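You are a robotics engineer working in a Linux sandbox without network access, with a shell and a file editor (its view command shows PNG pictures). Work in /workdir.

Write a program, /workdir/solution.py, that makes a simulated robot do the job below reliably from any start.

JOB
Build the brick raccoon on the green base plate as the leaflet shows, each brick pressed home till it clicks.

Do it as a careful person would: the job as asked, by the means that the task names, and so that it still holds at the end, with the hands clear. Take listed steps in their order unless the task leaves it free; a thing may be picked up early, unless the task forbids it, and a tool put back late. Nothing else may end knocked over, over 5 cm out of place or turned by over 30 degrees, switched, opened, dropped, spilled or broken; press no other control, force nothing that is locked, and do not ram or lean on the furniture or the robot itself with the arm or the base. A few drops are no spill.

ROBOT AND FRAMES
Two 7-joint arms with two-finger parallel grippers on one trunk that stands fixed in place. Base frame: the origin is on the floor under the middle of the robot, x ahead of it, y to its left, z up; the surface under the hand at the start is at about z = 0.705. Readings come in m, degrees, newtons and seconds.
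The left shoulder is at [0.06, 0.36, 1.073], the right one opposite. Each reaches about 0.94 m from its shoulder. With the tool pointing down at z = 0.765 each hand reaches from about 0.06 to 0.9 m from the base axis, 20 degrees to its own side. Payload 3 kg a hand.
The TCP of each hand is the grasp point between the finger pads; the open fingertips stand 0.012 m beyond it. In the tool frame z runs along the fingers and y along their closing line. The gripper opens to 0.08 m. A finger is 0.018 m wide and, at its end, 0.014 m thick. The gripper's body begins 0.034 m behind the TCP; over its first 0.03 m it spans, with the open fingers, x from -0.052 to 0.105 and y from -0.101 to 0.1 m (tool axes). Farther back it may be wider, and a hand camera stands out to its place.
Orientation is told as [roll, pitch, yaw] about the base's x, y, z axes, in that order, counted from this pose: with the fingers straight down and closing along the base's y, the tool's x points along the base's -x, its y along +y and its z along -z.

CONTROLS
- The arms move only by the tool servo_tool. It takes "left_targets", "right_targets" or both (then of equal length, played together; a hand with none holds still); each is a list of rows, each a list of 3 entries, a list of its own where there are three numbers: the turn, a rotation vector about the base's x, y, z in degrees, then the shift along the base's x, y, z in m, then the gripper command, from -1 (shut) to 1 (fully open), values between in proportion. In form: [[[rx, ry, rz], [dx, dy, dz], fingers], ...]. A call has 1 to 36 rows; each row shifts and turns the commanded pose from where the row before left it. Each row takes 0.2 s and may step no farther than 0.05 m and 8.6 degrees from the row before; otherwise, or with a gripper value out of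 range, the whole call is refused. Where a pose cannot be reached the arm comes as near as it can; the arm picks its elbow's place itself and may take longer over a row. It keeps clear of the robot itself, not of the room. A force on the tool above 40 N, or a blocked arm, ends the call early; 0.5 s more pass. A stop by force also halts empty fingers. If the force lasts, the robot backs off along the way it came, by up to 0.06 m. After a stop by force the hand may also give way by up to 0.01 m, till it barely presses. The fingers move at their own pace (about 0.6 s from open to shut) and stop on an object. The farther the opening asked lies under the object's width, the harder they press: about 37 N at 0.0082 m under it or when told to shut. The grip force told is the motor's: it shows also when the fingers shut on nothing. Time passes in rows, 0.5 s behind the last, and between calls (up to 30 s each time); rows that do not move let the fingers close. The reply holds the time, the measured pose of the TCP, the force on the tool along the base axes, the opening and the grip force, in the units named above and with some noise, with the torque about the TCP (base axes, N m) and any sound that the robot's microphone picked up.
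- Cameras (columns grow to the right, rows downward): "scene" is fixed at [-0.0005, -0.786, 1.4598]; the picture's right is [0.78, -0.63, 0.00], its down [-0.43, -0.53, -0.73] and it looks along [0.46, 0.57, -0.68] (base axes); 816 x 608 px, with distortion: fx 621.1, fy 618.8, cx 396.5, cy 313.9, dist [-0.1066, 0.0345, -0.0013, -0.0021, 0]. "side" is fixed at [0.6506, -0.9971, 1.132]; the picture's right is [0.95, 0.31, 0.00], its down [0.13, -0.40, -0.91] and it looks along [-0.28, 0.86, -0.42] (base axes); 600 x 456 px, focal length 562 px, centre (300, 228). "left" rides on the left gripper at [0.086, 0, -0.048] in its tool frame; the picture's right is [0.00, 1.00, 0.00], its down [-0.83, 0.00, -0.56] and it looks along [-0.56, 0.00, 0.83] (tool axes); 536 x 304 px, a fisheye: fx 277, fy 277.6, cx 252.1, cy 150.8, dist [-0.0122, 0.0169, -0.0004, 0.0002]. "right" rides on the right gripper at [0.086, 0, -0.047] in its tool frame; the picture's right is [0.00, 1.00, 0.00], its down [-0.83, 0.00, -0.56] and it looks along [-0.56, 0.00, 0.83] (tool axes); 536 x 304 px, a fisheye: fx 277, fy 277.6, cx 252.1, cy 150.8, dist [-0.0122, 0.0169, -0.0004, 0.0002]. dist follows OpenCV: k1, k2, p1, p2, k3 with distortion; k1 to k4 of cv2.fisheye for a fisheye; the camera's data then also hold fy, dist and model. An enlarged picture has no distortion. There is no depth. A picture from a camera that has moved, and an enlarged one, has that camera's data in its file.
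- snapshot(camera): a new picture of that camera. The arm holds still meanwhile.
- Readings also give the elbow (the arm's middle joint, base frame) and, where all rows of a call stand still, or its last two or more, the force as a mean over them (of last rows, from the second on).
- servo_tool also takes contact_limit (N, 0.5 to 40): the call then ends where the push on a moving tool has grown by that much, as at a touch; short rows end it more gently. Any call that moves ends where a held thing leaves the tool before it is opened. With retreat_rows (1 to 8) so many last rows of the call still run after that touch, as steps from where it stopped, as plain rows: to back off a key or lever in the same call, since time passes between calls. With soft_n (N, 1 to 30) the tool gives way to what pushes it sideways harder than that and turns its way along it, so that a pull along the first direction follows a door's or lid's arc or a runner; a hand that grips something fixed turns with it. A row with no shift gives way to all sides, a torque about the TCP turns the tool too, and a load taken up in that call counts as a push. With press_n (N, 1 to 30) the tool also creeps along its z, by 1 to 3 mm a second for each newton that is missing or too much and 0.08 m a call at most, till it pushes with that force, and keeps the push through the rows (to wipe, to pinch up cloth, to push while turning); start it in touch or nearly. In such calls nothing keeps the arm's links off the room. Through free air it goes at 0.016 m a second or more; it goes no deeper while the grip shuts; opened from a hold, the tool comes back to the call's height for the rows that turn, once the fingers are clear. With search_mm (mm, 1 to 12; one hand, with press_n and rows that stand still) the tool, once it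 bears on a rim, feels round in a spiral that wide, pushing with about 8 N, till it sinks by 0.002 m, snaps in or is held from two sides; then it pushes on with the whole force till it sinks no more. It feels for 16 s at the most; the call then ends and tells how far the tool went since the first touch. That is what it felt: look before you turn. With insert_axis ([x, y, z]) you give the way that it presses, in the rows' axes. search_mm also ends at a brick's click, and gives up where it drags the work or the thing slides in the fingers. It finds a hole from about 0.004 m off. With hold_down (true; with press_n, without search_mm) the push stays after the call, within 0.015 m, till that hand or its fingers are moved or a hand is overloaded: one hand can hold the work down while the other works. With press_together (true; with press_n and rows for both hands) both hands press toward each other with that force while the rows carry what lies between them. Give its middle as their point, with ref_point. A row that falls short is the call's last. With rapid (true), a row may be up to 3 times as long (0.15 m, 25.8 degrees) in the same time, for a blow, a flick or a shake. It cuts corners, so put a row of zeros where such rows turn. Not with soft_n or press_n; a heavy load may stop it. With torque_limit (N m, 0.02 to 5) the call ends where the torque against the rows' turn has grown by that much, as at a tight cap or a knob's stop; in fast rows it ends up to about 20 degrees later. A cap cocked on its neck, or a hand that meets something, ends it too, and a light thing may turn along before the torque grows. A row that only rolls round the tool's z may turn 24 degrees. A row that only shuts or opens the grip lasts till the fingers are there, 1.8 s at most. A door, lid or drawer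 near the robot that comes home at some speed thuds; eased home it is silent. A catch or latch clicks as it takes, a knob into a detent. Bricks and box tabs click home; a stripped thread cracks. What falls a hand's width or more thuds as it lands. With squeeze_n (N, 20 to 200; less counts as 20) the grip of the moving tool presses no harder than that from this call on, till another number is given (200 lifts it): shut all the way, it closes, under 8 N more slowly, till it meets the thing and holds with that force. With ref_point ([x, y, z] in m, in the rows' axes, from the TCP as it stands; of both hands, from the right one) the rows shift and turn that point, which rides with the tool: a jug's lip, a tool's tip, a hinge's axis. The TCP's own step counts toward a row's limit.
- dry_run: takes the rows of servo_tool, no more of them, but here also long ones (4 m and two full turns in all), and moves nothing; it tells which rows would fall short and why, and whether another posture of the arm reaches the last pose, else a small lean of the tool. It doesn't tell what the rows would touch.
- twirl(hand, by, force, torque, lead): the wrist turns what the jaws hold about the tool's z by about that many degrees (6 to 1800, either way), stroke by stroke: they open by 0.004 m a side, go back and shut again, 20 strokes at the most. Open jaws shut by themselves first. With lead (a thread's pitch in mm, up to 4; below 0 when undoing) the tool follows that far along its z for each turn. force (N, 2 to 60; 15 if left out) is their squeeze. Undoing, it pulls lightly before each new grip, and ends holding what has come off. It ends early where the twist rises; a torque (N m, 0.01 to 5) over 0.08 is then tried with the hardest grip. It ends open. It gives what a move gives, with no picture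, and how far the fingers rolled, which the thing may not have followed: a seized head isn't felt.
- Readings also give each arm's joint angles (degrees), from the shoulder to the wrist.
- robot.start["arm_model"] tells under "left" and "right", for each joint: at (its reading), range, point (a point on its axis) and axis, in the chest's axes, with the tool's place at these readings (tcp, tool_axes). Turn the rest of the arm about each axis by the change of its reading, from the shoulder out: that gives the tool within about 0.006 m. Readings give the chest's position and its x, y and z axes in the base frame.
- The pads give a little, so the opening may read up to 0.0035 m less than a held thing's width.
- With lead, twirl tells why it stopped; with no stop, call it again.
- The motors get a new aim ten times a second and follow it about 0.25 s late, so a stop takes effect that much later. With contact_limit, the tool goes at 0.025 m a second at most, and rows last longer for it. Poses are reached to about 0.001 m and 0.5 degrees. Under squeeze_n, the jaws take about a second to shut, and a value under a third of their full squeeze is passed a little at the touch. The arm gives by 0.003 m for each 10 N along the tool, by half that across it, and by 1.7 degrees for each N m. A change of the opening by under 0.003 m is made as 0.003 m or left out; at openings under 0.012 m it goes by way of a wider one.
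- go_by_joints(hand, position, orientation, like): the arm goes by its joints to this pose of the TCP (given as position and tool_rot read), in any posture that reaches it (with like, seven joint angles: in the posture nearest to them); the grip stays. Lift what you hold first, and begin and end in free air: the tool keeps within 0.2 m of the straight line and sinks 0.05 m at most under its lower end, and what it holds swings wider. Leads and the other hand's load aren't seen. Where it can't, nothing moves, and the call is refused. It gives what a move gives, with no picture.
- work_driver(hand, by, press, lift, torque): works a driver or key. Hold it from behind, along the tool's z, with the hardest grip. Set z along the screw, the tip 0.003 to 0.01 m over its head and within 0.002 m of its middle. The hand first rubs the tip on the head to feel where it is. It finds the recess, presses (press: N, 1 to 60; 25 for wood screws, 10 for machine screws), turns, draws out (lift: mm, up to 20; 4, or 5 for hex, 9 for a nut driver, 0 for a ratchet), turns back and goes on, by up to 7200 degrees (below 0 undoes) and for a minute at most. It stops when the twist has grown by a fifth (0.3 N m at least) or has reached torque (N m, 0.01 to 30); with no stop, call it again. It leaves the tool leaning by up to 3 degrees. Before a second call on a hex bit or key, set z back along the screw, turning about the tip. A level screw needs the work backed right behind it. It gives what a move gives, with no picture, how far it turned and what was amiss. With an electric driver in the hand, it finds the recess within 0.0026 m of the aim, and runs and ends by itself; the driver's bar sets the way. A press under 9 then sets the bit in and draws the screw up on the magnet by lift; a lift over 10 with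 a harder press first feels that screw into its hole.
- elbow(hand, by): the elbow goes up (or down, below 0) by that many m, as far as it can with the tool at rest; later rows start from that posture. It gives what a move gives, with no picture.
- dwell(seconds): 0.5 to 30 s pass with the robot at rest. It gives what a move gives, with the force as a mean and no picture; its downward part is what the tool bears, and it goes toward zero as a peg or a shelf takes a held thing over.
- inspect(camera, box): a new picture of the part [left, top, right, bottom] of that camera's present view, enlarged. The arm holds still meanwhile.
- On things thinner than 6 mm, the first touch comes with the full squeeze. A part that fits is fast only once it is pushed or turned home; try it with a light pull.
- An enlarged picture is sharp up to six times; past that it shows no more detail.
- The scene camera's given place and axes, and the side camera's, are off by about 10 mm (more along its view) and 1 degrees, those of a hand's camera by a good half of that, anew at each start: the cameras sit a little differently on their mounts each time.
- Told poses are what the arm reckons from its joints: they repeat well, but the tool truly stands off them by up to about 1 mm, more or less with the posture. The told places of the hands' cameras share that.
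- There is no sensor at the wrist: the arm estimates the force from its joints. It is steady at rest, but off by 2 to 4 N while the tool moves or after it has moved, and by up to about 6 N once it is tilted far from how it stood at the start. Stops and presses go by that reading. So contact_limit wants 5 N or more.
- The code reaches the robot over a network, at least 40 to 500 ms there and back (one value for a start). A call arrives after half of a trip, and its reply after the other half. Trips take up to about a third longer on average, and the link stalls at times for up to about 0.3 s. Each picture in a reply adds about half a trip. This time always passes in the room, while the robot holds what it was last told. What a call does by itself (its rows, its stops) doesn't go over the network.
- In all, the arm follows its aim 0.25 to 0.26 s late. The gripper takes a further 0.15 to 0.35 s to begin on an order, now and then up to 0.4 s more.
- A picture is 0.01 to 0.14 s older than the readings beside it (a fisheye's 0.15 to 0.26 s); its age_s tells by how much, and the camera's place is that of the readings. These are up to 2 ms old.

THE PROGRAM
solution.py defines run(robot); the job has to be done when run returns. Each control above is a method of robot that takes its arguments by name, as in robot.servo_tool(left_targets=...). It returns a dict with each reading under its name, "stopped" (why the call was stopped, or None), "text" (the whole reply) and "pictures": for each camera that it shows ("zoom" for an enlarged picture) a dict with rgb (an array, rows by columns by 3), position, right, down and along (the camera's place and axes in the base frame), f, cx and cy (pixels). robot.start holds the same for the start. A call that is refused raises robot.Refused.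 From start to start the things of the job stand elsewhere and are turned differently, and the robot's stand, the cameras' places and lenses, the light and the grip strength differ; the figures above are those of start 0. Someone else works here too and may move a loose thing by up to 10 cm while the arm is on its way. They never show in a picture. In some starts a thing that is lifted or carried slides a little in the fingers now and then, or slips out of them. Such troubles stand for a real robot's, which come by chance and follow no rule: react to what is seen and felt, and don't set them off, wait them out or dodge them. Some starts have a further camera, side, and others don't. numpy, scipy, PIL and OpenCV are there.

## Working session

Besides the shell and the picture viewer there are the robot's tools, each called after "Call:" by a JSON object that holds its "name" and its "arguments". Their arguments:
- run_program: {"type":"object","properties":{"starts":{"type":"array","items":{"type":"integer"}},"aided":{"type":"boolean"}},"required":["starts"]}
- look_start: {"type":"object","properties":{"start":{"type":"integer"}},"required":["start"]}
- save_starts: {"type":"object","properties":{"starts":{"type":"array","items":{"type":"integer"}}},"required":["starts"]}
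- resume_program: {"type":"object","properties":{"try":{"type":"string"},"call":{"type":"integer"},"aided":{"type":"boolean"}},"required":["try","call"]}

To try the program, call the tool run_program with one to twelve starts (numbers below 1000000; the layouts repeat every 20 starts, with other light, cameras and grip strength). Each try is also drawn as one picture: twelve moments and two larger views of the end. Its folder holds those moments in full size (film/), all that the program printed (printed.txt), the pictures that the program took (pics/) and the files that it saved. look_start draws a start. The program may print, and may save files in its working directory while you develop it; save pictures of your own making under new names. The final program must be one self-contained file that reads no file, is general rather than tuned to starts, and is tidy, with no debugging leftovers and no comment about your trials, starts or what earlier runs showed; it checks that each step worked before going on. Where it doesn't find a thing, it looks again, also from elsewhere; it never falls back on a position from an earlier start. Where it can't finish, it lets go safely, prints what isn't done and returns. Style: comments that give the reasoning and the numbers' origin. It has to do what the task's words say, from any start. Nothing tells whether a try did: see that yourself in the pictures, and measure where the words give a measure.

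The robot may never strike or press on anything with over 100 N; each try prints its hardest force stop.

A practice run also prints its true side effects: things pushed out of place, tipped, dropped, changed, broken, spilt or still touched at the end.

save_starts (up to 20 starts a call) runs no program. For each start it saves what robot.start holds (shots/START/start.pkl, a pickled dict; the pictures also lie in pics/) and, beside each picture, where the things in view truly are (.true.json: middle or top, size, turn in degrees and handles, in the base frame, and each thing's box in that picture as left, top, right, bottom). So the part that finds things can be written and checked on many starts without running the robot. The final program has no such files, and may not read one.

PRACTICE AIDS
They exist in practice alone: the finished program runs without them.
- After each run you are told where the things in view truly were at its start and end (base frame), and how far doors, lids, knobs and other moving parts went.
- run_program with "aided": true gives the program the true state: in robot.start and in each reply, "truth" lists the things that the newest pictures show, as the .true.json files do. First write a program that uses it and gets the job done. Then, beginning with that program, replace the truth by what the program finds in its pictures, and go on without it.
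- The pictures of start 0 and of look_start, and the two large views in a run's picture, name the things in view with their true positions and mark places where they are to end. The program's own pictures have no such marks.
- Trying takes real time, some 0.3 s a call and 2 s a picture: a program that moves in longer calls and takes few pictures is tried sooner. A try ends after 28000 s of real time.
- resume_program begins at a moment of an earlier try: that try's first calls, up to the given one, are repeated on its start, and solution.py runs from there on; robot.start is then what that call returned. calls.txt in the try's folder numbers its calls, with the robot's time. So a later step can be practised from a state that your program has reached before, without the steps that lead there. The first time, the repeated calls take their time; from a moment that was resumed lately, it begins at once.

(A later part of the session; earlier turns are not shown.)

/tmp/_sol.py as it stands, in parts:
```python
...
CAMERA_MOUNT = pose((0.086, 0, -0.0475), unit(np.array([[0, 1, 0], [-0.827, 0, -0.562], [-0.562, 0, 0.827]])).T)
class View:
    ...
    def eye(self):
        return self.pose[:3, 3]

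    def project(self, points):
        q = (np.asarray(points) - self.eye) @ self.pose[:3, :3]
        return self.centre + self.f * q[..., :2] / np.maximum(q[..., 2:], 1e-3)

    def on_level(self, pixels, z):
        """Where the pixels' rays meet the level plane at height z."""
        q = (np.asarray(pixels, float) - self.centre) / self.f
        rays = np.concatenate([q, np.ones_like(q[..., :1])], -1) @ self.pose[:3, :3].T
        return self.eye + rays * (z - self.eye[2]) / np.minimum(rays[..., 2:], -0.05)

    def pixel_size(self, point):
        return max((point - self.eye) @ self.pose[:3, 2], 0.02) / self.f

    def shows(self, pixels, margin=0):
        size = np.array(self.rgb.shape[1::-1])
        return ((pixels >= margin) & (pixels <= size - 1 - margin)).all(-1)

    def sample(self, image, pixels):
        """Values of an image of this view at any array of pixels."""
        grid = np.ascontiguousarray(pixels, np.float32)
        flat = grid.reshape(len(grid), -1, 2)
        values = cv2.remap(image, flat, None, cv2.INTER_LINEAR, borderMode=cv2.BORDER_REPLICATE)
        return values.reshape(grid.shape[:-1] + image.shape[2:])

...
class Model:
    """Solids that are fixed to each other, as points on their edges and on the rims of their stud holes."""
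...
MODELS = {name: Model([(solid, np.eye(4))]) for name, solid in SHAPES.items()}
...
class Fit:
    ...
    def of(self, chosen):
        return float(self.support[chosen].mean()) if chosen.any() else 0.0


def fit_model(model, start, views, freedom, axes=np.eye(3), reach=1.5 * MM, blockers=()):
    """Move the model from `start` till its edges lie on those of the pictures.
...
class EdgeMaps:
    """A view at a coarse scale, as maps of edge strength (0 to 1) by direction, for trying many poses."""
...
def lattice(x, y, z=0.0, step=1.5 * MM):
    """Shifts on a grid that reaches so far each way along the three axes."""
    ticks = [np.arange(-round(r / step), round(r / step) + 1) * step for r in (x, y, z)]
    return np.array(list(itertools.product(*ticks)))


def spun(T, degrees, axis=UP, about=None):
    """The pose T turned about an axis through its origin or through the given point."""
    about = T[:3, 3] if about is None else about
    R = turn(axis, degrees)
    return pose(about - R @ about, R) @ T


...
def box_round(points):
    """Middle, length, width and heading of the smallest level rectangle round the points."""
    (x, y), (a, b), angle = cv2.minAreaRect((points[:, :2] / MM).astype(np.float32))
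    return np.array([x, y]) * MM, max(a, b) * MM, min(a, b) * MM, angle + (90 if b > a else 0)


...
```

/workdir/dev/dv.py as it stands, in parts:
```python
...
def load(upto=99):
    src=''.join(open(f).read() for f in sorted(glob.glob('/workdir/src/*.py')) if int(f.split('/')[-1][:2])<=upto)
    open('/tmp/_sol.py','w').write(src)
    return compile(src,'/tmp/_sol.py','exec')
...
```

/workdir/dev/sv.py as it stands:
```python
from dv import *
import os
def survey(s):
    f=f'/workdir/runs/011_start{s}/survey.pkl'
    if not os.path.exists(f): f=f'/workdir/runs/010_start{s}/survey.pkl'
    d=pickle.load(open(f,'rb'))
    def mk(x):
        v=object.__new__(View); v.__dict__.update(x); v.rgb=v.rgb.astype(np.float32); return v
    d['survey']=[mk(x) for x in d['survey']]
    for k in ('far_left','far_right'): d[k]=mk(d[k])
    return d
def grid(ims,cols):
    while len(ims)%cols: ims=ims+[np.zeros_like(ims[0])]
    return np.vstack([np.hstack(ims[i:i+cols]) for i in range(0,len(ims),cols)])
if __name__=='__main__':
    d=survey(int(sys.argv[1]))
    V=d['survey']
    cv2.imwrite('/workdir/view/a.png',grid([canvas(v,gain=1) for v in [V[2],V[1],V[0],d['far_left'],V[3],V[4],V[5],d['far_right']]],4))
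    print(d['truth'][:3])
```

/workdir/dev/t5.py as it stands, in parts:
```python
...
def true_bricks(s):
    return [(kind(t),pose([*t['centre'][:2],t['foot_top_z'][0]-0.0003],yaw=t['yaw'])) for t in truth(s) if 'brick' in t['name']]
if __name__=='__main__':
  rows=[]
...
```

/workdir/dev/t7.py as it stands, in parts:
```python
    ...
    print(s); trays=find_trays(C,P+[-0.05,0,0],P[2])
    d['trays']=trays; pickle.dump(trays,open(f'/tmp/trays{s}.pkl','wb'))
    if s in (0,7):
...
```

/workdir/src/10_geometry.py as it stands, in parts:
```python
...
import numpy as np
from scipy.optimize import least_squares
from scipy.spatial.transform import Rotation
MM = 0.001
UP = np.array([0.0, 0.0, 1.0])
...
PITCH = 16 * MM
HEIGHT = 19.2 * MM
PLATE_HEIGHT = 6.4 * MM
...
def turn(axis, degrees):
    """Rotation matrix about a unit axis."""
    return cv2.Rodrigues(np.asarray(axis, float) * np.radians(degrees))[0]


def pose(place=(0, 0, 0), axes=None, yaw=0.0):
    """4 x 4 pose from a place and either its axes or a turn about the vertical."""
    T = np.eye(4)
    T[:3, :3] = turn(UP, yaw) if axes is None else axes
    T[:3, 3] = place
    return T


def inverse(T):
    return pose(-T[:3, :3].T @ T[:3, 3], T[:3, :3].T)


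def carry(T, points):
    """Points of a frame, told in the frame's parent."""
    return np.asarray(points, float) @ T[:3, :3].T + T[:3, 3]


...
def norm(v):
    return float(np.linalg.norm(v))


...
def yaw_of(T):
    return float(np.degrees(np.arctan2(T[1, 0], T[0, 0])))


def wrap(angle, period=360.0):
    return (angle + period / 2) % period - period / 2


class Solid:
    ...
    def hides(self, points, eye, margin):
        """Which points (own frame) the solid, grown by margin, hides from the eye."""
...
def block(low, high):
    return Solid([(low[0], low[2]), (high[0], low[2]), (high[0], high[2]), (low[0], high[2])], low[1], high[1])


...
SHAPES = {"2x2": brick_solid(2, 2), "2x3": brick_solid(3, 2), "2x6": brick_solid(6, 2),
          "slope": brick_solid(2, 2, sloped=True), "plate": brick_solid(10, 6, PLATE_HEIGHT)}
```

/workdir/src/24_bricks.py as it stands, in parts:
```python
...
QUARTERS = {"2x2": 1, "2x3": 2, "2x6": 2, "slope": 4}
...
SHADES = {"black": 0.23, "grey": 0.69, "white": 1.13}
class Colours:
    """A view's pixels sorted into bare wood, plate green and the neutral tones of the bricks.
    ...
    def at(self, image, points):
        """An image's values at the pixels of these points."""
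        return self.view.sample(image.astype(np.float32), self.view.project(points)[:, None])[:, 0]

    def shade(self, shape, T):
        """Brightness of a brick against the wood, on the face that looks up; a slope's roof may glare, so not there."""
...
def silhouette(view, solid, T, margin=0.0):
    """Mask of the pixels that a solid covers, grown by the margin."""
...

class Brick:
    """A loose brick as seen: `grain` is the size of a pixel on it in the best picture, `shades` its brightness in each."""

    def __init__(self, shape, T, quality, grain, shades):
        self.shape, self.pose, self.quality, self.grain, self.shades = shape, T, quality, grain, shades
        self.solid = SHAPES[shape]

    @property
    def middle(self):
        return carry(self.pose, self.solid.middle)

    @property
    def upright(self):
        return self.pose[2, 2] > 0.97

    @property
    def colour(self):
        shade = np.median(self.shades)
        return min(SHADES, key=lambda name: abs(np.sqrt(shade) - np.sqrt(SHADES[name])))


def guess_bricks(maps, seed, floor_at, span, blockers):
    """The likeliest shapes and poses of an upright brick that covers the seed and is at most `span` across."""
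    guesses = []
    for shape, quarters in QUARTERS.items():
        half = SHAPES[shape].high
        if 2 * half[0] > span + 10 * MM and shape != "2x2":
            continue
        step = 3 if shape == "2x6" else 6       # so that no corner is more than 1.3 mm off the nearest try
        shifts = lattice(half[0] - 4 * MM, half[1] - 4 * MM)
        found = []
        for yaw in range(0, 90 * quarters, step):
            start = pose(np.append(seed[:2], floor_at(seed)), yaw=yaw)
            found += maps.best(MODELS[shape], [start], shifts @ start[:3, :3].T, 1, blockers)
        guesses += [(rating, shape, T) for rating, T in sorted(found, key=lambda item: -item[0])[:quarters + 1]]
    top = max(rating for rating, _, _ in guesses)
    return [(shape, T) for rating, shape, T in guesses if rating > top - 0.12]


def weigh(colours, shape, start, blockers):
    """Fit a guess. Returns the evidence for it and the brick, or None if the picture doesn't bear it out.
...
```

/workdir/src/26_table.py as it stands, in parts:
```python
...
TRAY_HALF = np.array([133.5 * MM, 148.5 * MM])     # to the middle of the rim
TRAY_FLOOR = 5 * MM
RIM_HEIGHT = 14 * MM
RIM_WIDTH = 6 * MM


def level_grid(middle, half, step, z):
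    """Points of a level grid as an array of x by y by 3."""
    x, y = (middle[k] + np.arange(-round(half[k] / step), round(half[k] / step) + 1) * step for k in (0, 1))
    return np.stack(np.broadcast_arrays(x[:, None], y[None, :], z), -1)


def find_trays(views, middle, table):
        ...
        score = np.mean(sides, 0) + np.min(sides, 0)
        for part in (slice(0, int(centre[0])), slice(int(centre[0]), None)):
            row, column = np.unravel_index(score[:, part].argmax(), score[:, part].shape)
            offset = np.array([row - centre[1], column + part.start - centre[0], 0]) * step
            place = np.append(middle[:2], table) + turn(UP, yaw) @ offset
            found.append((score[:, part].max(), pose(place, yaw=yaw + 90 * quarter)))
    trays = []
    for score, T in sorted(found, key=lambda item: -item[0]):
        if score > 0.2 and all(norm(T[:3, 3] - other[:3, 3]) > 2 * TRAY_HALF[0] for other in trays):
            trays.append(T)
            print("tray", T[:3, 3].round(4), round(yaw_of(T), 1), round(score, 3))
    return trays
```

View /workdir/view/a.png

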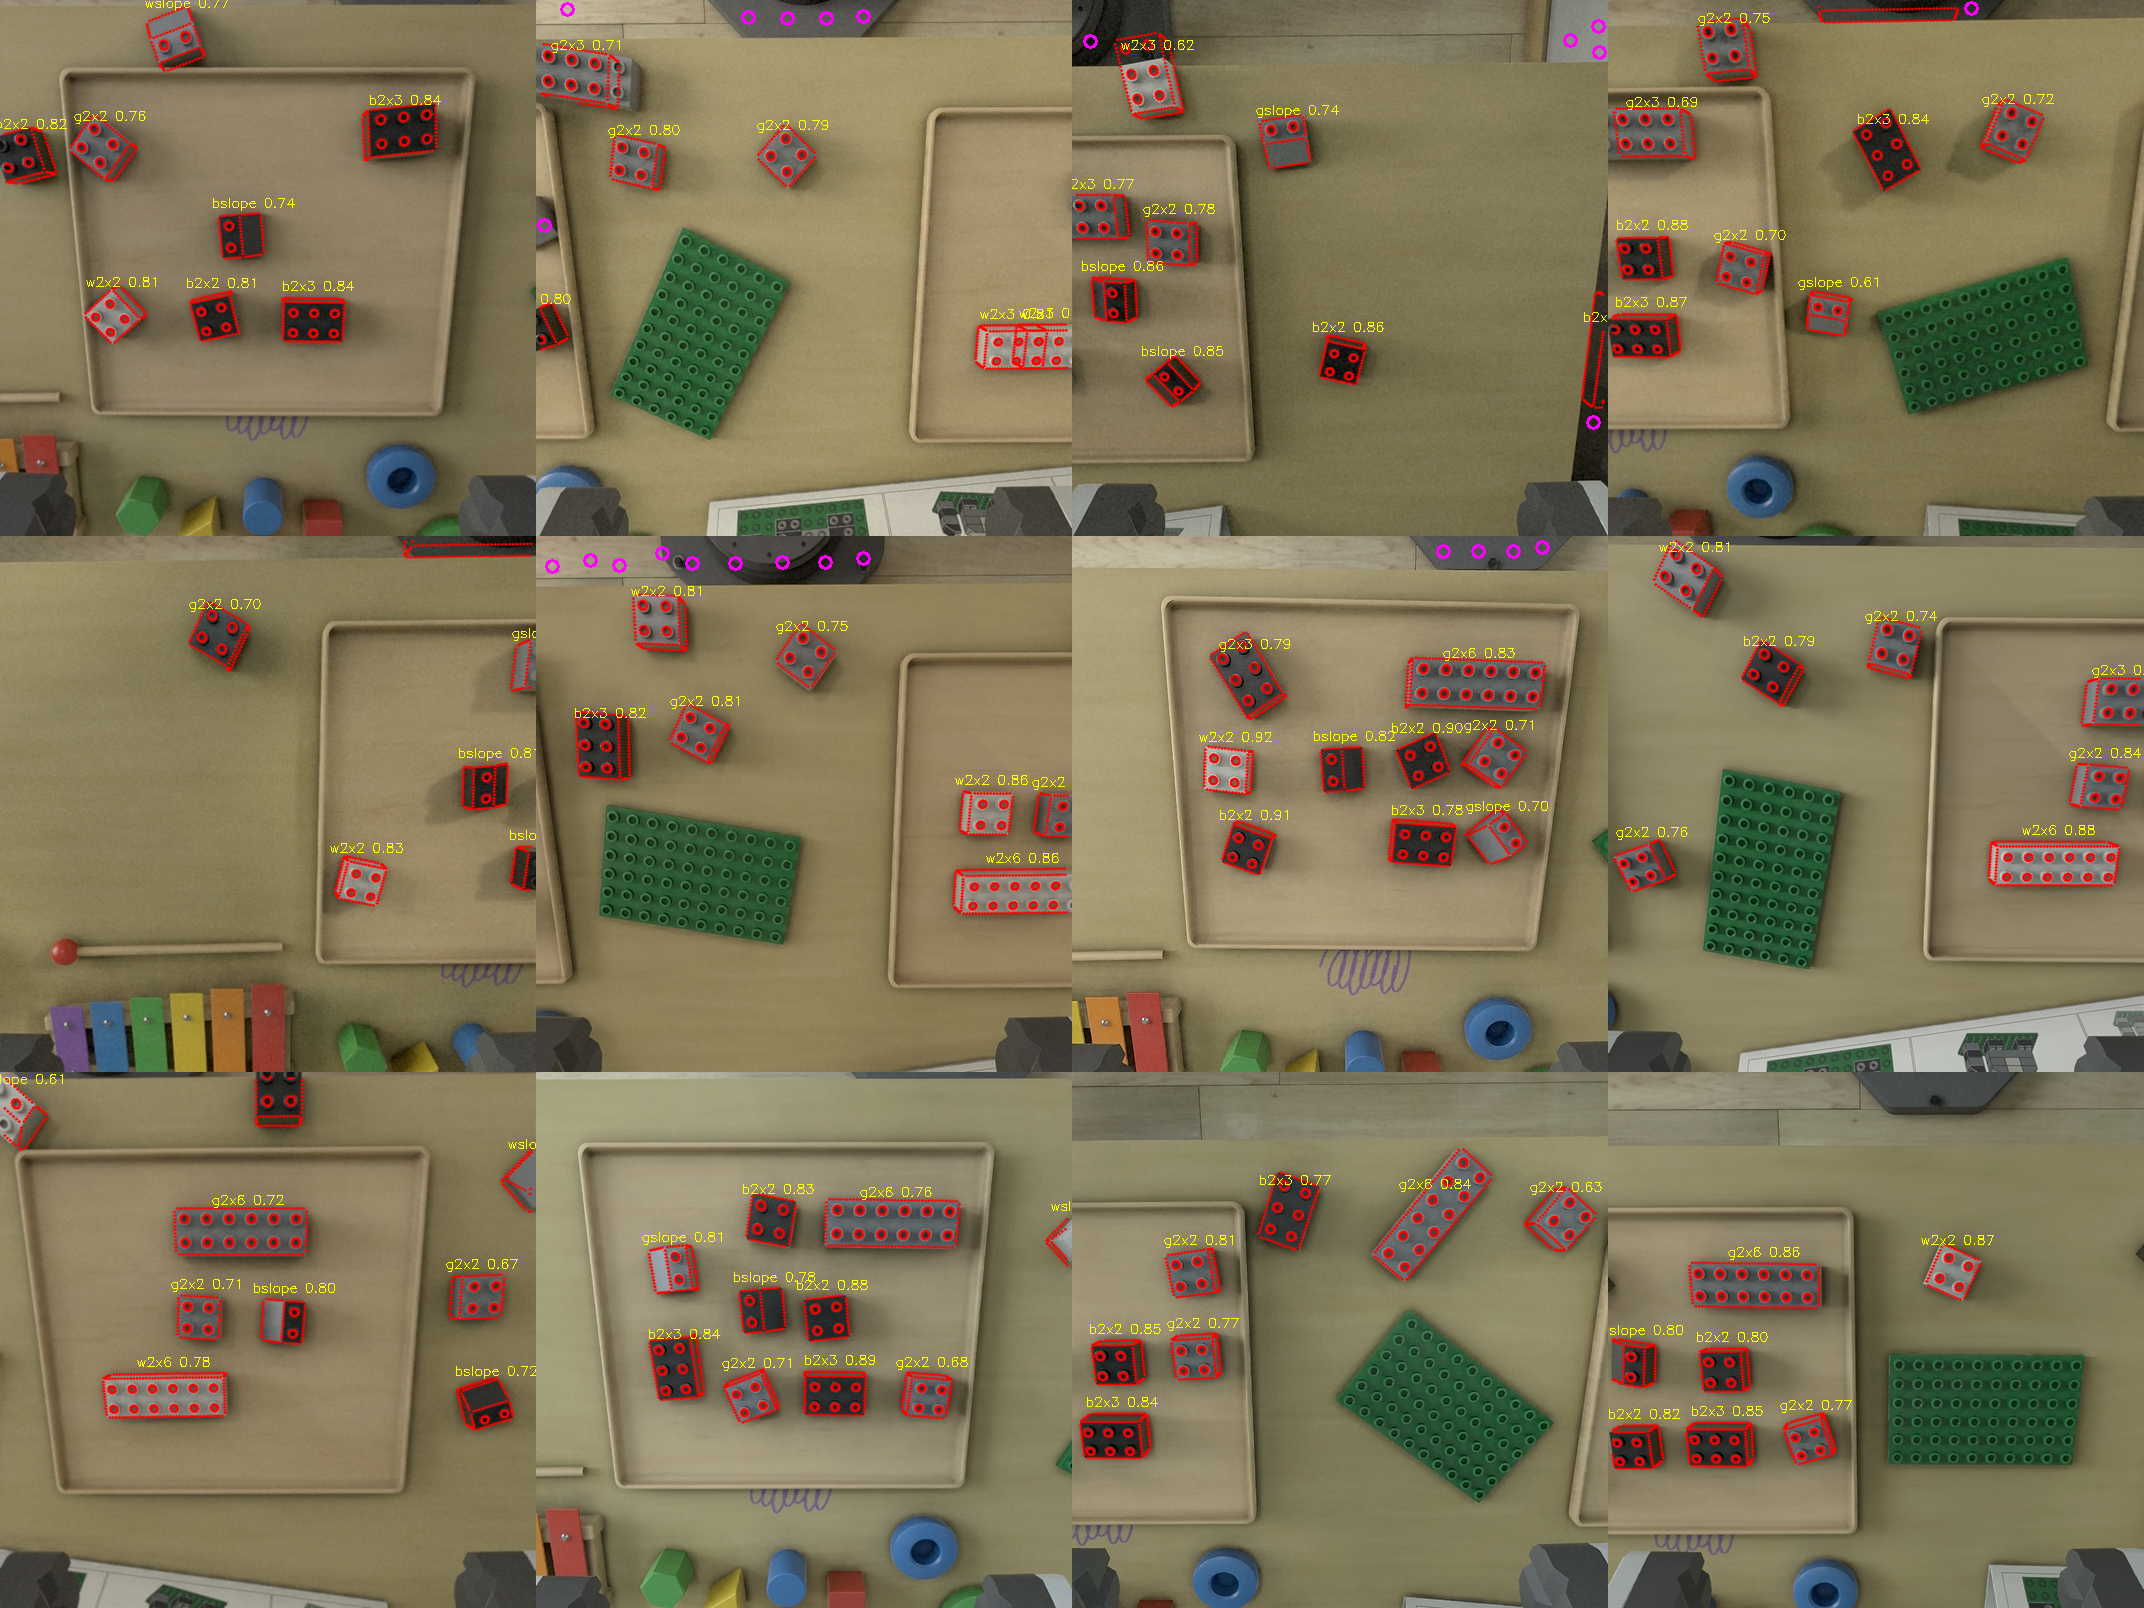

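```bash
cd /workdir && cat > src/12_raccoon.py <<'EOF'


class Slot:
    """Where the leaflet puts a brick, in the plate's frame: x along the plate, y to the back."""

    def __init__(self, step, colour, shape, x, y=0, yaw=0):
        self.step, self.colour, self.shape, self.solid = step, colour, shape, SHAPES[shape]
        self.pose = pose((x * PITCH, y * PITCH, PLATE_HEIGHT + (step - 2) * HEIGHT), yaw=yaw)

    def __str__(self):
        return f"step {self.step}: {self.colour} {self.shape} at stud {self.pose[0, 3] / PITCH:+.0f}"


# The leaflet's steps 2 to 9, a layer each (step 1 is the bare plate). Places are in studs from the plate's
# middle. Within a step the middle brick goes first, so that none has to be fitted in between two others.
RACCOON = [Slot(*row) for row in (
    (2, "black", "2x3", -3, -0.5, 90), (2, "black", "2x3", 1, -0.5, 90), (2, "grey", "2x2", 4),
    (3, "grey", "2x6", -1), (3, "black", "2x2", 4),
    (4, "white", "2x2", -1), (4, "grey", "2x2", -3), (4, "grey", "2x2", 1), (4, "grey", "2x2", 4),
    (5, "white", "2x2", -1), (5, "grey", "slope", -3, 0, 180), (5, "grey", "slope", 1), (5, "black", "slope", 4),
    (6, "white", "2x6", -1),
    (7, "grey", "2x2", -1), (7, "black", "2x2", -3), (7, "black", "2x2", 1),
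    (8, "grey", "2x6", -1),
    (9, "black", "slope", -3), (9, "black", "slope", 1, 0, 180))]
EOF
python - <<'EOF'
s=open('/workdir/src/24_bricks.py').read()
i=s.index("class Brick:")
s=s[:i]+'''class Brick:
    """A loose brick as seen. `grain` is a pixel's size on it in the best picture, `shades` its brightness in each."""

    def __init__(self, shape, T, quality, grain, shade):
        self.shape, self.solid, self.pose = shape, SHAPES[shape], T
        self.quality, self.grain, self.shades = quality, grain, [shade]
        self.colour = None

    @property
    def middle(self):
        return carry(self.pose, self.solid.middle)

    @property
    def upright(self):
        return self.pose[2, 2] > 0.97

    def unlikeness(self, colour):
        """Glare from the lamps only ever adds brightness, so the darkest sighting counts."""
        return abs(np.sqrt(min(self.shades)) - np.sqrt(SHADES[colour]))

    def overlaps(self, other):
        return any((np.abs(carry(inverse(a.pose), b.middle) - a.solid.middle) < a.solid.high - a.solid.middle + 4 * MM).all()
                   for a, b in ((self, other), (other, self)))


def guess_bricks(maps, seed, floor_at, span, blockers):
    """The likeliest shapes and poses of an upright brick that covers the seed and is at most `span` long."""
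    guesses = []
    for shape, quarters in QUARTERS.items():
        half = SHAPES[shape].high
        if 2 * half[0] > max(span + 10 * MM, 2 * PITCH):
            continue
        step = 3 if shape == "2x6" else 6       # so that no corner is more than 1.3 mm off the nearest try
        shifts = lattice(half[0] - 3 * MM, half[1] - 3 * MM)
        found = []
        for yaw in range(0, 90 * quarters, step):
            start = pose(np.append(seed[:2], floor_at(seed)), yaw=yaw)
            found += maps.best(MODELS[shape], [start], shifts @ start[:3, :3].T, 1, blockers)
        guesses += [(rating, shape, T) for rating, T in sorted(found, key=lambda item: -item[0])[:quarters + 1]]
    top = max(rating for rating, _, _ in guesses)
    return [(shape, pose((T[0, 3], T[1, 3], floor_at(T[:3, 3])), T[:3, :3]))
            for rating, shape, T in guesses if rating > max(top - 0.12, 0.45)]


def weigh(colours, shape, start, blockers):
    """Fit a guess. Returns the evidence for it and the brick, or None if the picture doesn't bear it out.

    The evidence is a sum over the edge points, so a long brick wins over a short one that matches one end of it.
    """
    view = colours.view
    fit = fit_model(MODELS[shape], start, [view], [3 * MM, 3 * MM, 0.7 * MM, 0.3, 0.3, 4], reach=2 * MM, blockers=blockers)
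    inside = silhouette(view, SHAPES[shape], fit.pose, -1.5 * MM)
    if len(fit.support) < 30 or not inside.any():
        return None
    filled = 1 - colours.wood[inside].mean()
    if fit.quality < 0.5 or filled < 0.75 or fit.of(fit.stud >= 0) < 0.45:
        return None
    brick = Brick(shape, fit.pose, fit.quality, view.pixel_size(fit.pose[:3, 3]), colours.shade(shape, fit.pose))
    return (fit.support - 0.5).sum() * filled ** 2, brick


def find_bricks(colours, floor_at, wanted, blockers=()):
    """The upright bricks that a view shows whole, and the middles of the other brick-coloured patches.

    floor_at gives the height of what lies under a point, and wanted tells where to search.
    """
    view = colours.view
    level = floor_at(view.eye)
    size = view.pixel_size(view.on_level(np.array(view.rgb.shape[:2]) / 2, level))
    neutral = cv2.morphologyEx(colours.neutral.astype(np.uint8), cv2.MORPH_CLOSE, np.ones((int(3 * MM / size) | 1,) * 2))
    for solid, T in blockers:
        neutral[silhouette(view, solid, T, 2 * MM)] = 0
    pixels = np.stack(np.meshgrid(*(np.arange(n) for n in neutral.shape[::-1])), -1)
    labels = cv2.connectedComponents(neutral)[1]
    left = neutral * wanted(view.on_level(pixels, level + HEIGHT))
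    found, patches, blockers, maps = [], [], list(blockers), None
    for _ in range(40):
        depth = cv2.distanceTransform(np.pad(left, 1), cv2.DIST_L2, 3)[1:-1, 1:-1]
        row, column = np.unravel_index(depth.argmax(), depth.shape)
        seed = view.on_level([column, row], level + 0.7 * HEIGHT)
        if depth.max() * view.pixel_size(seed) < 6 * MM:
            break
        cv2.circle(left, (int(column), int(row)), int(depth.max() + 2), 0, -1)
        maps = maps or EdgeMaps(view, seed)
        patch = pixels[labels == labels[row, column]]
        span = box_round(view.on_level(patch, seed[2]))[1] if view.shows(patch, 1).all() else np.inf
        weighed = [weigh(colours, shape, T, blockers) for shape, T in guess_bricks(maps, seed, floor_at, span, blockers)]
        brick = max(filter(None, weighed), key=lambda item: item[0], default=(0, None))[1]
        if brick and brick.quality > 0.66:
            blockers.append((brick.solid, brick.pose))
            left[silhouette(view, brick.solid, brick.pose, 2 * MM)] = 0
        if brick and view.shows(view.project(carry(brick.pose, brick.solid.hull)), 6).all():
            found.append(brick)
        else:
            patches.append(seed)
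    bricks = []
    for brick in sorted(found, key=lambda brick: -brick.quality):
        if not any(brick.overlaps(other) for other in bricks):
            bricks.append(brick)
    return bricks, patches
'''
open('/workdir/src/24_bricks.py','w').write(s)
s=open('/workdir/src/26_table.py').read()
s=s.replace('''            print("tray", T[:3, 3].round(4), round(yaw_of(T), 1), round(score, 3))\n''','').replace("score > 0.2","score > 0.38")
s+='''

def find_clutter(sightings, start, table):
    """Middles of the 15 mm cells behind `start` that bear other things, like the leaflet and the toys.

    sightings: views as Colours, each with the known solids in it. A cell counts if some view shows it pale or
    coloured and none shows its wood. That also takes in what a tall thing hides, which errs on the safe side.
    """
    grid = level_grid(start + [0.2, 0, 0], (0.2, 0.8), CELL / 3, table)
    bare, covered = np.zeros((2,) + grid.shape[:2], bool)
    for colours, known in sightings:
        view = colours.view
        showy = ~colours.wood & (~colours.neutral | (colours.brightness > 0.6 * colours.level))
        free = np.ones_like(showy)
        for solid, T in known:
            free &= ~silhouette(view, solid, T, 4 * MM)
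        pixels = view.project(grid)
        for result, mask, share in ((bare, colours.wood, 0.4), (covered, showy, 0.7)):
            result |= cv2.blur(view.sample((mask & free).astype(np.float32), pixels) * view.shows(pixels), (3, 3)) > share
    cells = (covered & ~bare)[::3, ::3]
    # The nearest three cells of each line are all that a hand coming from the robot can meet.
    return grid[::3, ::3][cells & (np.cumsum(cells, 0) <= 3)]
'''
s=s.replace("RIM_WIDTH = 6 * MM\n","RIM_WIDTH = 6 * MM\nCELL = 15 * MM\n")
open('/workdir/src/26_table.py','w').write(s)
s=open('/workdir/src/10_geometry.py').read()
s=s.replace("import least_squares","import least_squares, linear_sum_assignment")
open('/workdir/src/10_geometry.py','w').write(s)
EOF
cat > src/30_scene.py <<'EOF'


CLUTTER_HEIGHT = 0.27   # taken for all other things on the table: the top of the leaflet, the tallest of them


def box_of(solid, T):
    """The upright box round a solid: x, y, heading (radians), half length, half width and the height of its top."""
    points = carry(T, solid.hull)
    middle, length, width, heading = box_round(points)
    return (*middle, np.radians(heading), length / 2, width / 2, points[:, 2].max())


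def level_gaps(points, boxes):
    """How far each point is outside each box, seen from above."""
    dx, dy = (points[:, None, k] - boxes[:, k] for k in (0, 1))
    c, s = np.cos(boxes[:, 2]), np.sin(boxes[:, 2])
    return np.maximum(np.abs(dx * c + dy * s) - boxes[:, 3], np.abs(dy * c - dx * s) - boxes[:, 4])


def clearance(points, boxes):
    """The least room between the points and the boxes, beside or above them."""
    if not len(boxes):
        return np.inf
    return float(np.maximum(level_gaps(points, boxes), points[:, None, 2] - boxes[:, 5]).min())


class Scene:
    """All that is known about the table: the plate with what is built on it, the loose bricks and the obstacles."""

    def __init__(self, plate):
        self.plate, self.table = plate, plate[2, 3]
        self.trays, self.loose, self.built = [], [], []
        self.clutter = np.zeros((0, 6))
        self.model = MODELS["plate"]

    def parts(self, slots=None):
        """The plate and the bricks on it as solids with their poses in the base frame."""
        slots = self.built if slots is None else slots
        return [(SHAPES["plate"], self.plate)] + [(slot.solid, self.plate @ slot.pose) for slot in slots]

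    def add(self, slot):
        self.built.append(slot)
        self.model = Model([(SHAPES["plate"], np.eye(4))] + [(slot.solid, slot.pose) for slot in self.built])
        self.name_colours()

    def floor_at(self, point):
        in_tray = any((np.abs(carry(inverse(T), point)[:2]) < TRAY_HALF).all() for T in self.trays)
        return self.table + TRAY_FLOOR * in_tray

    def rims(self):
        """The trays' rims as boxes, with 1 mm more each side for how well they are known."""
        boxes = []
        for T, axis, sign in itertools.product(self.trays, (0, 1), (1, -1)):
            middle = T[:2, 3] + sign * TRAY_HALF[axis] * T[:2, axis]
            boxes.append((*middle, np.radians(yaw_of(T) + 90 * axis), RIM_WIDTH / 2 + MM,
                          TRAY_HALF[1 - axis] + RIM_WIDTH / 2, self.table + RIM_HEIGHT))
        return boxes

    def boxes(self, loose=None, slots=None):
        """Boxes round the rims, the building and the loose bricks: all as they are, or only those given."""
        bricks = [(brick.solid, brick.pose) for brick in (self.loose if loose is None else loose)]
        return np.array(self.rims() + [box_of(*part) for part in self.parts(slots) + bricks])

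    def set_clutter(self, cells):
        self.clutter = np.array([(x, y, 0, CELL / 2, CELL / 2, self.table + CLUTTER_HEIGHT) for x, y, _ in cells]).reshape(-1, 6)

    def work_area(self, points, margin=0.0):
        """Which points lie in the strip of the table that the trays and the plate take up, grown by the margin."""
        rows = [T[0, 3] + sign * TRAY_HALF[0] for T in self.trays for sign in (1, -1)]
        rows += [self.plate[0, 3] + reach for reach in ((-0.05, 0.05) if self.trays else (-0.2, 0.1))]
        return (points[..., 0] > min(rows) - margin) & (points[..., 0] < max(rows) + margin)

    def notice(self, colours, fingers, wanted):
        """Bring the loose bricks up to date from a view. Returns those seen in it and the unexplained patches."""
        view, blockers = colours.view, self.parts() + fingers
        for brick in list(self.loose):
            inside = silhouette(view, brick.solid, brick.pose, -3 * MM)
            if view.shows(view.project(brick.middle), 10) and inside.any() and colours.wood[inside].mean() > 0.5:
                self.loose.remove(brick)
        found, patches = find_bricks(colours, self.floor_at, wanted, blockers)
        seen = []
        for brick in found:
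            known = [other for other in self.loose if brick.overlaps(other)]
            if known and brick.grain > 0.7 * known[0].grain and brick.quality < known[0].quality - 0.08:
                # A poorer sight than the one before tells only about the colour.
                if known[0].shape == brick.shape:
                    known[0].shades += brick.shades
                continue
            if known and known[0].shape == brick.shape:
                brick.shades += known[0].shades
            self.loose = [other for other in self.loose if other not in known] + [brick]
            seen.append(brick)
        self.name_colours()
        return seen, patches

    def name_colours(self):
        """Deal out the colours that are still wanted of each shape by the bricks' brightness."""
        for shape in QUARTERS:
            bricks = [brick for brick in self.loose if brick.shape == shape]
            wanted = [slot.colour for slot in RACCOON if slot.shape == shape and slot not in self.built]
            for brick in bricks:
                brick.colour = None
            if bricks and wanted:
                costs = np.array([[brick.unlikeness(colour) ** 2 for colour in wanted] for brick in bricks])
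                for row, column in zip(*linear_sum_assignment(costs)):
                    bricks[row].colour = wanted[column] if costs[row, column] < 0.27 ** 2 else None

    def missing(self):
        """How many of the bricks still to be built haven't been found."""
        return len(RACCOON) - len(self.built) - sum(brick.colour is not None for brick in self.loose)

    def borders_agree(self, colours, plate, blockers):
        """Whether the green ends where this pose puts the plate's sides; the studs alone fit a whole pitch off too."""
        view, half = colours.view, SHAPES["plate"].high
        solids = [(slot.solid, plate @ slot.pose) for slot in self.built] + blockers
        for axis, sign, (outward, green) in itertools.product((0, 1), (1, -1), ((-4 * MM, 1), (13 * MM, 0))):
            points = np.full((15, 3), PLATE_HEIGHT)
            points[:, axis], points[:, 1 - axis] = sign * (half[axis] + outward), np.linspace(-0.85, 0.85, 15) * half[1 - axis]
            points = carry(plate, points)
            points = points[view.shows(view.project(points), 4)]
            for solid, T in solids:
                points = points[~solid.hides(carry(inverse(T), points), carry(inverse(T), view.eye), 3 * MM)]
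            if len(points) >= 4 and abs(colours.at(colours.green, points).mean() - green) > 0.6:
                return False
        return True

    def track(self, colours, blockers, wide=False):
        """Find the building in a view, near its last place or (wide) anywhere. Returns the fit, or None."""
        view = colours.view
        blockers = blockers + [(brick.solid, brick.pose) for brick in self.loose if norm(brick.middle - self.plate[:3, 3]) < 0.15]
        starts, shifts = [spun(self.plate, a) for a in (0, -2, 2, -4, 4)], lattice(9 * MM, 9 * MM)
        if wide:
            rows, columns = np.nonzero(colours.green)
            green = view.on_level(np.stack([columns, rows], 1), self.table + PLATE_HEIGHT)
            green = green[(np.linalg.norm(green - self.plate[:3, 3], axis=1) < 0.2) & self.work_area(green, 0.08)]
            if len(green) < 200:
                return None
            middle = pose(np.append(np.median(green[:, :2], 0), self.table), self.plate[:3, :3])
            starts, shifts = [spun(middle, a) for a in range(-90, 90, 3)], lattice(0.04, 0.04, step=2 * MM)
        best = None
        for _, start in EdgeMaps(view, carry(self.plate, self.model.middle)).best(self.model, starts, shifts, 2 + 3 * wide, blockers):
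            fit = fit_model(self.model, start, [view], [4 * MM, 4 * MM, MM, 0.3, 0.3, 3], reach=2 * MM, blockers=blockers)
            if fit.quality > (best.quality if best else 0.5) and self.borders_agree(colours, fit.pose, blockers):
                best = fit
        if best:
            self.plate = pose(np.append(best.pose[:2, 3], self.table), yaw=yaw_of(best.pose))
        return best
EOF
cd dev && cat > t9.py <<'EOF'
from t5 import *
def fingers(view,w=0.08):
    tool=view.told@inverse(CAMERA_MOUNT)
    return [(block((-0.013,min(a,b),-0.04),(0.013,max(a,b),0.013)),tool) for a,b in ((w/2-.001,w/2+.03),(-w/2+.001,-w/2-.03))]
def topview(sc,hands=()):
    im=np.full((560,1700,3),230,np.uint8); P=sc.plate[:3,3]
    f=lambda p:np.stack([850-p[...,1]*1000,260-(p[...,0]-P[0])*1000],-1).round().astype(np.int32)
    for boxes,col in ((sc.boxes(),(0,0,0)),(sc.clutter,(0,0,255))):
        for x,y,a,hx,hy,top in boxes:
            R=turn(UP,np.degrees(a))[:2,:2]; q=np.array([x,y])+np.array([(hx,hy),(hx,-hy),(-hx,-hy),(-hx,hy)])@R.T
            cv2.polylines(im,[f(q)],True,col,1)
    for b in sc.loose: cv2.putText(im,f'{b.colour} {b.shape} {min(b.shades):.2f}',tuple((f(b.middle)+[-35,0]).tolist()),0,0.35,(255,0,0),1)
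    for h in hands:
        for p in f(h): cv2.circle(im,tuple(p.tolist()),1,(0,150,0),-1)
    return im
if __name__=='__main__':
  for s in map(int,sys.argv[1:]):
    d=survey(s); sc=Scene(d['cal']['left'][1]); P=sc.plate[:3,3]; sc.trays=pickle.load(open(f'/tmp/trays{s}.pkl','rb')); B=true_bricks(s); t=time.time()
    C=[Colours(v) for v in d['survey']]; pats=[]
    for c in C: pats+=sc.notice(c,fingers(c.view),lambda p:sc.work_area(p,0.045))[1]
    C+=[Colours(d[k]) for k in ('far_left','far_right')]
    known=sc.parts()+[(b.solid,b.pose) for b in sc.loose]
    sc.set_clutter(find_clutter([(c,known+fingers(c.view)) for c in C],P*[1,0,1],sc.table))
    bad=[]
    for (col,sh),T in B:
        m=[b for b in sc.loose if norm(T[:3,3]-b.pose[:3,3])<0.02]
        if not m: bad.append(('miss',col,sh,(T[:2,3]-P[:2]).round(2).tolist())); continue
        b=m[0]; e=norm(T[:3,3]-b.pose[:3,3]); a=wrap(yaw_of(T)-yaw_of(b.pose),90*QUARTERS[sh])
        if (col,sh)!=(b.colour,b.shape) or e>0.003 or abs(a)>3: bad.append((col,sh,b.colour,b.shape,round(e*1000,1),round(a),round(b.quality,2)))
    print(s,'n',len(sc.loose),'missing',sc.missing(),'minq %.2f'%min(b.quality for b in sc.loose),'unlike %.2f'%max(b.unlikeness(b.colour) for b in sc.loose if b.colour),'patches',len(pats),'t %.0f'%(time.time()-t),bad,flush=True)
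    cv2.imwrite(f'/tmp/s{s}.png',topview(sc)); pickle.dump(sc.__dict__|{'loose':[{k:v for k,v in b.__dict__.items() if k!='solid'} for b in sc.loose],'model':None},open(f'/tmp/scene{s}.pkl','wb'))
EOF
python t9.py 0 1 2 3 4 5 6 7 8 9 > /tmp/a.txt & python t9.py 10 11 12 13 14 15 16 17 18 19; wait; cat /tmp/a.txt; python -c "
import cv2,numpy as np
cv2.imwrite('/workdir/view/a.png',np.vstack([cv2.imread(f'/tmp/s{s}.png') for s in (3,14,16)]))"
```

```text
10 n 18 missing 2 minq 0.67 unlike 0.10 patches 20 t 43 [('miss', 'black', '2x2', [-0.23, 0.31]), ('miss', 'white', '2x2', [-0.22, 0.12])]
11 n 18 missing 2 minq 0.67 unlike 0.07 patches 14 t 36 [('miss', 'white', '2x2', [-0.23, 0.35]), ('miss', 'grey', 'slope', [-0.23, -0.37])]
12 n 19 missing 1 minq 0.62 unlike 0.12 patches 14 t 41 []
13 n 20 missing 0 minq 0.72 unlike 0.08 patches 22 t 45 []
14 n 20 missing 0 minq 0.63 unlike 0.06 patches 19 t 32 []
15 n 20 missing 0 minq 0.64 unlike 0.10 patches 11 t 34 []
16 n 20 missing 0 minq 0.72 unlike 0.12 patches 18 t 40 []
17 n 20 missing 0 minq 0.70 unlike 0.15 patches 14 t 36 []
18 n 20 missing 0 minq 0.74 unlike 0.09 patches 11 t 30 []
19 n 20 missing 0 minq 0.54 unlike 0.10 patches 24 t 40 []
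0 n 20 missing 0 minq 0.62 unlike 0.14 patches 28 t 55 []
1 n 20 missing 0 minq 0.60 unlike 0.20 patches 18 t 43 []
2 n 20 missing 0 minq 0.65 unlike 0.06 patches 11 t 31 []
3 n 20 missing 0 minq 0.70 unlike 0.10 patches 41 t 59 []
4 n 20 missing 0 minq 0.70 unlike 0.07 patches 40 t 62 []
5 n 20 missing 0 minq 0.65 unlike 0.06 patches 17 t 36 []
6 n 20 missing 0 minq 0.65 unlike 0.10 patches 18 t 48 []
7 n 19 missing 1 minq 0.72 unlike 0.09 patches 24 t 43 [('miss', 'white', '2x2', [-0.23, 0.33])]
8 n 20 missing 0 minq 0.70 unlike 0.08 patches 35 t 59 []
9 n 20 missing 0 minq 0.70 unlike 0.11 patches 26 t 51 []
```

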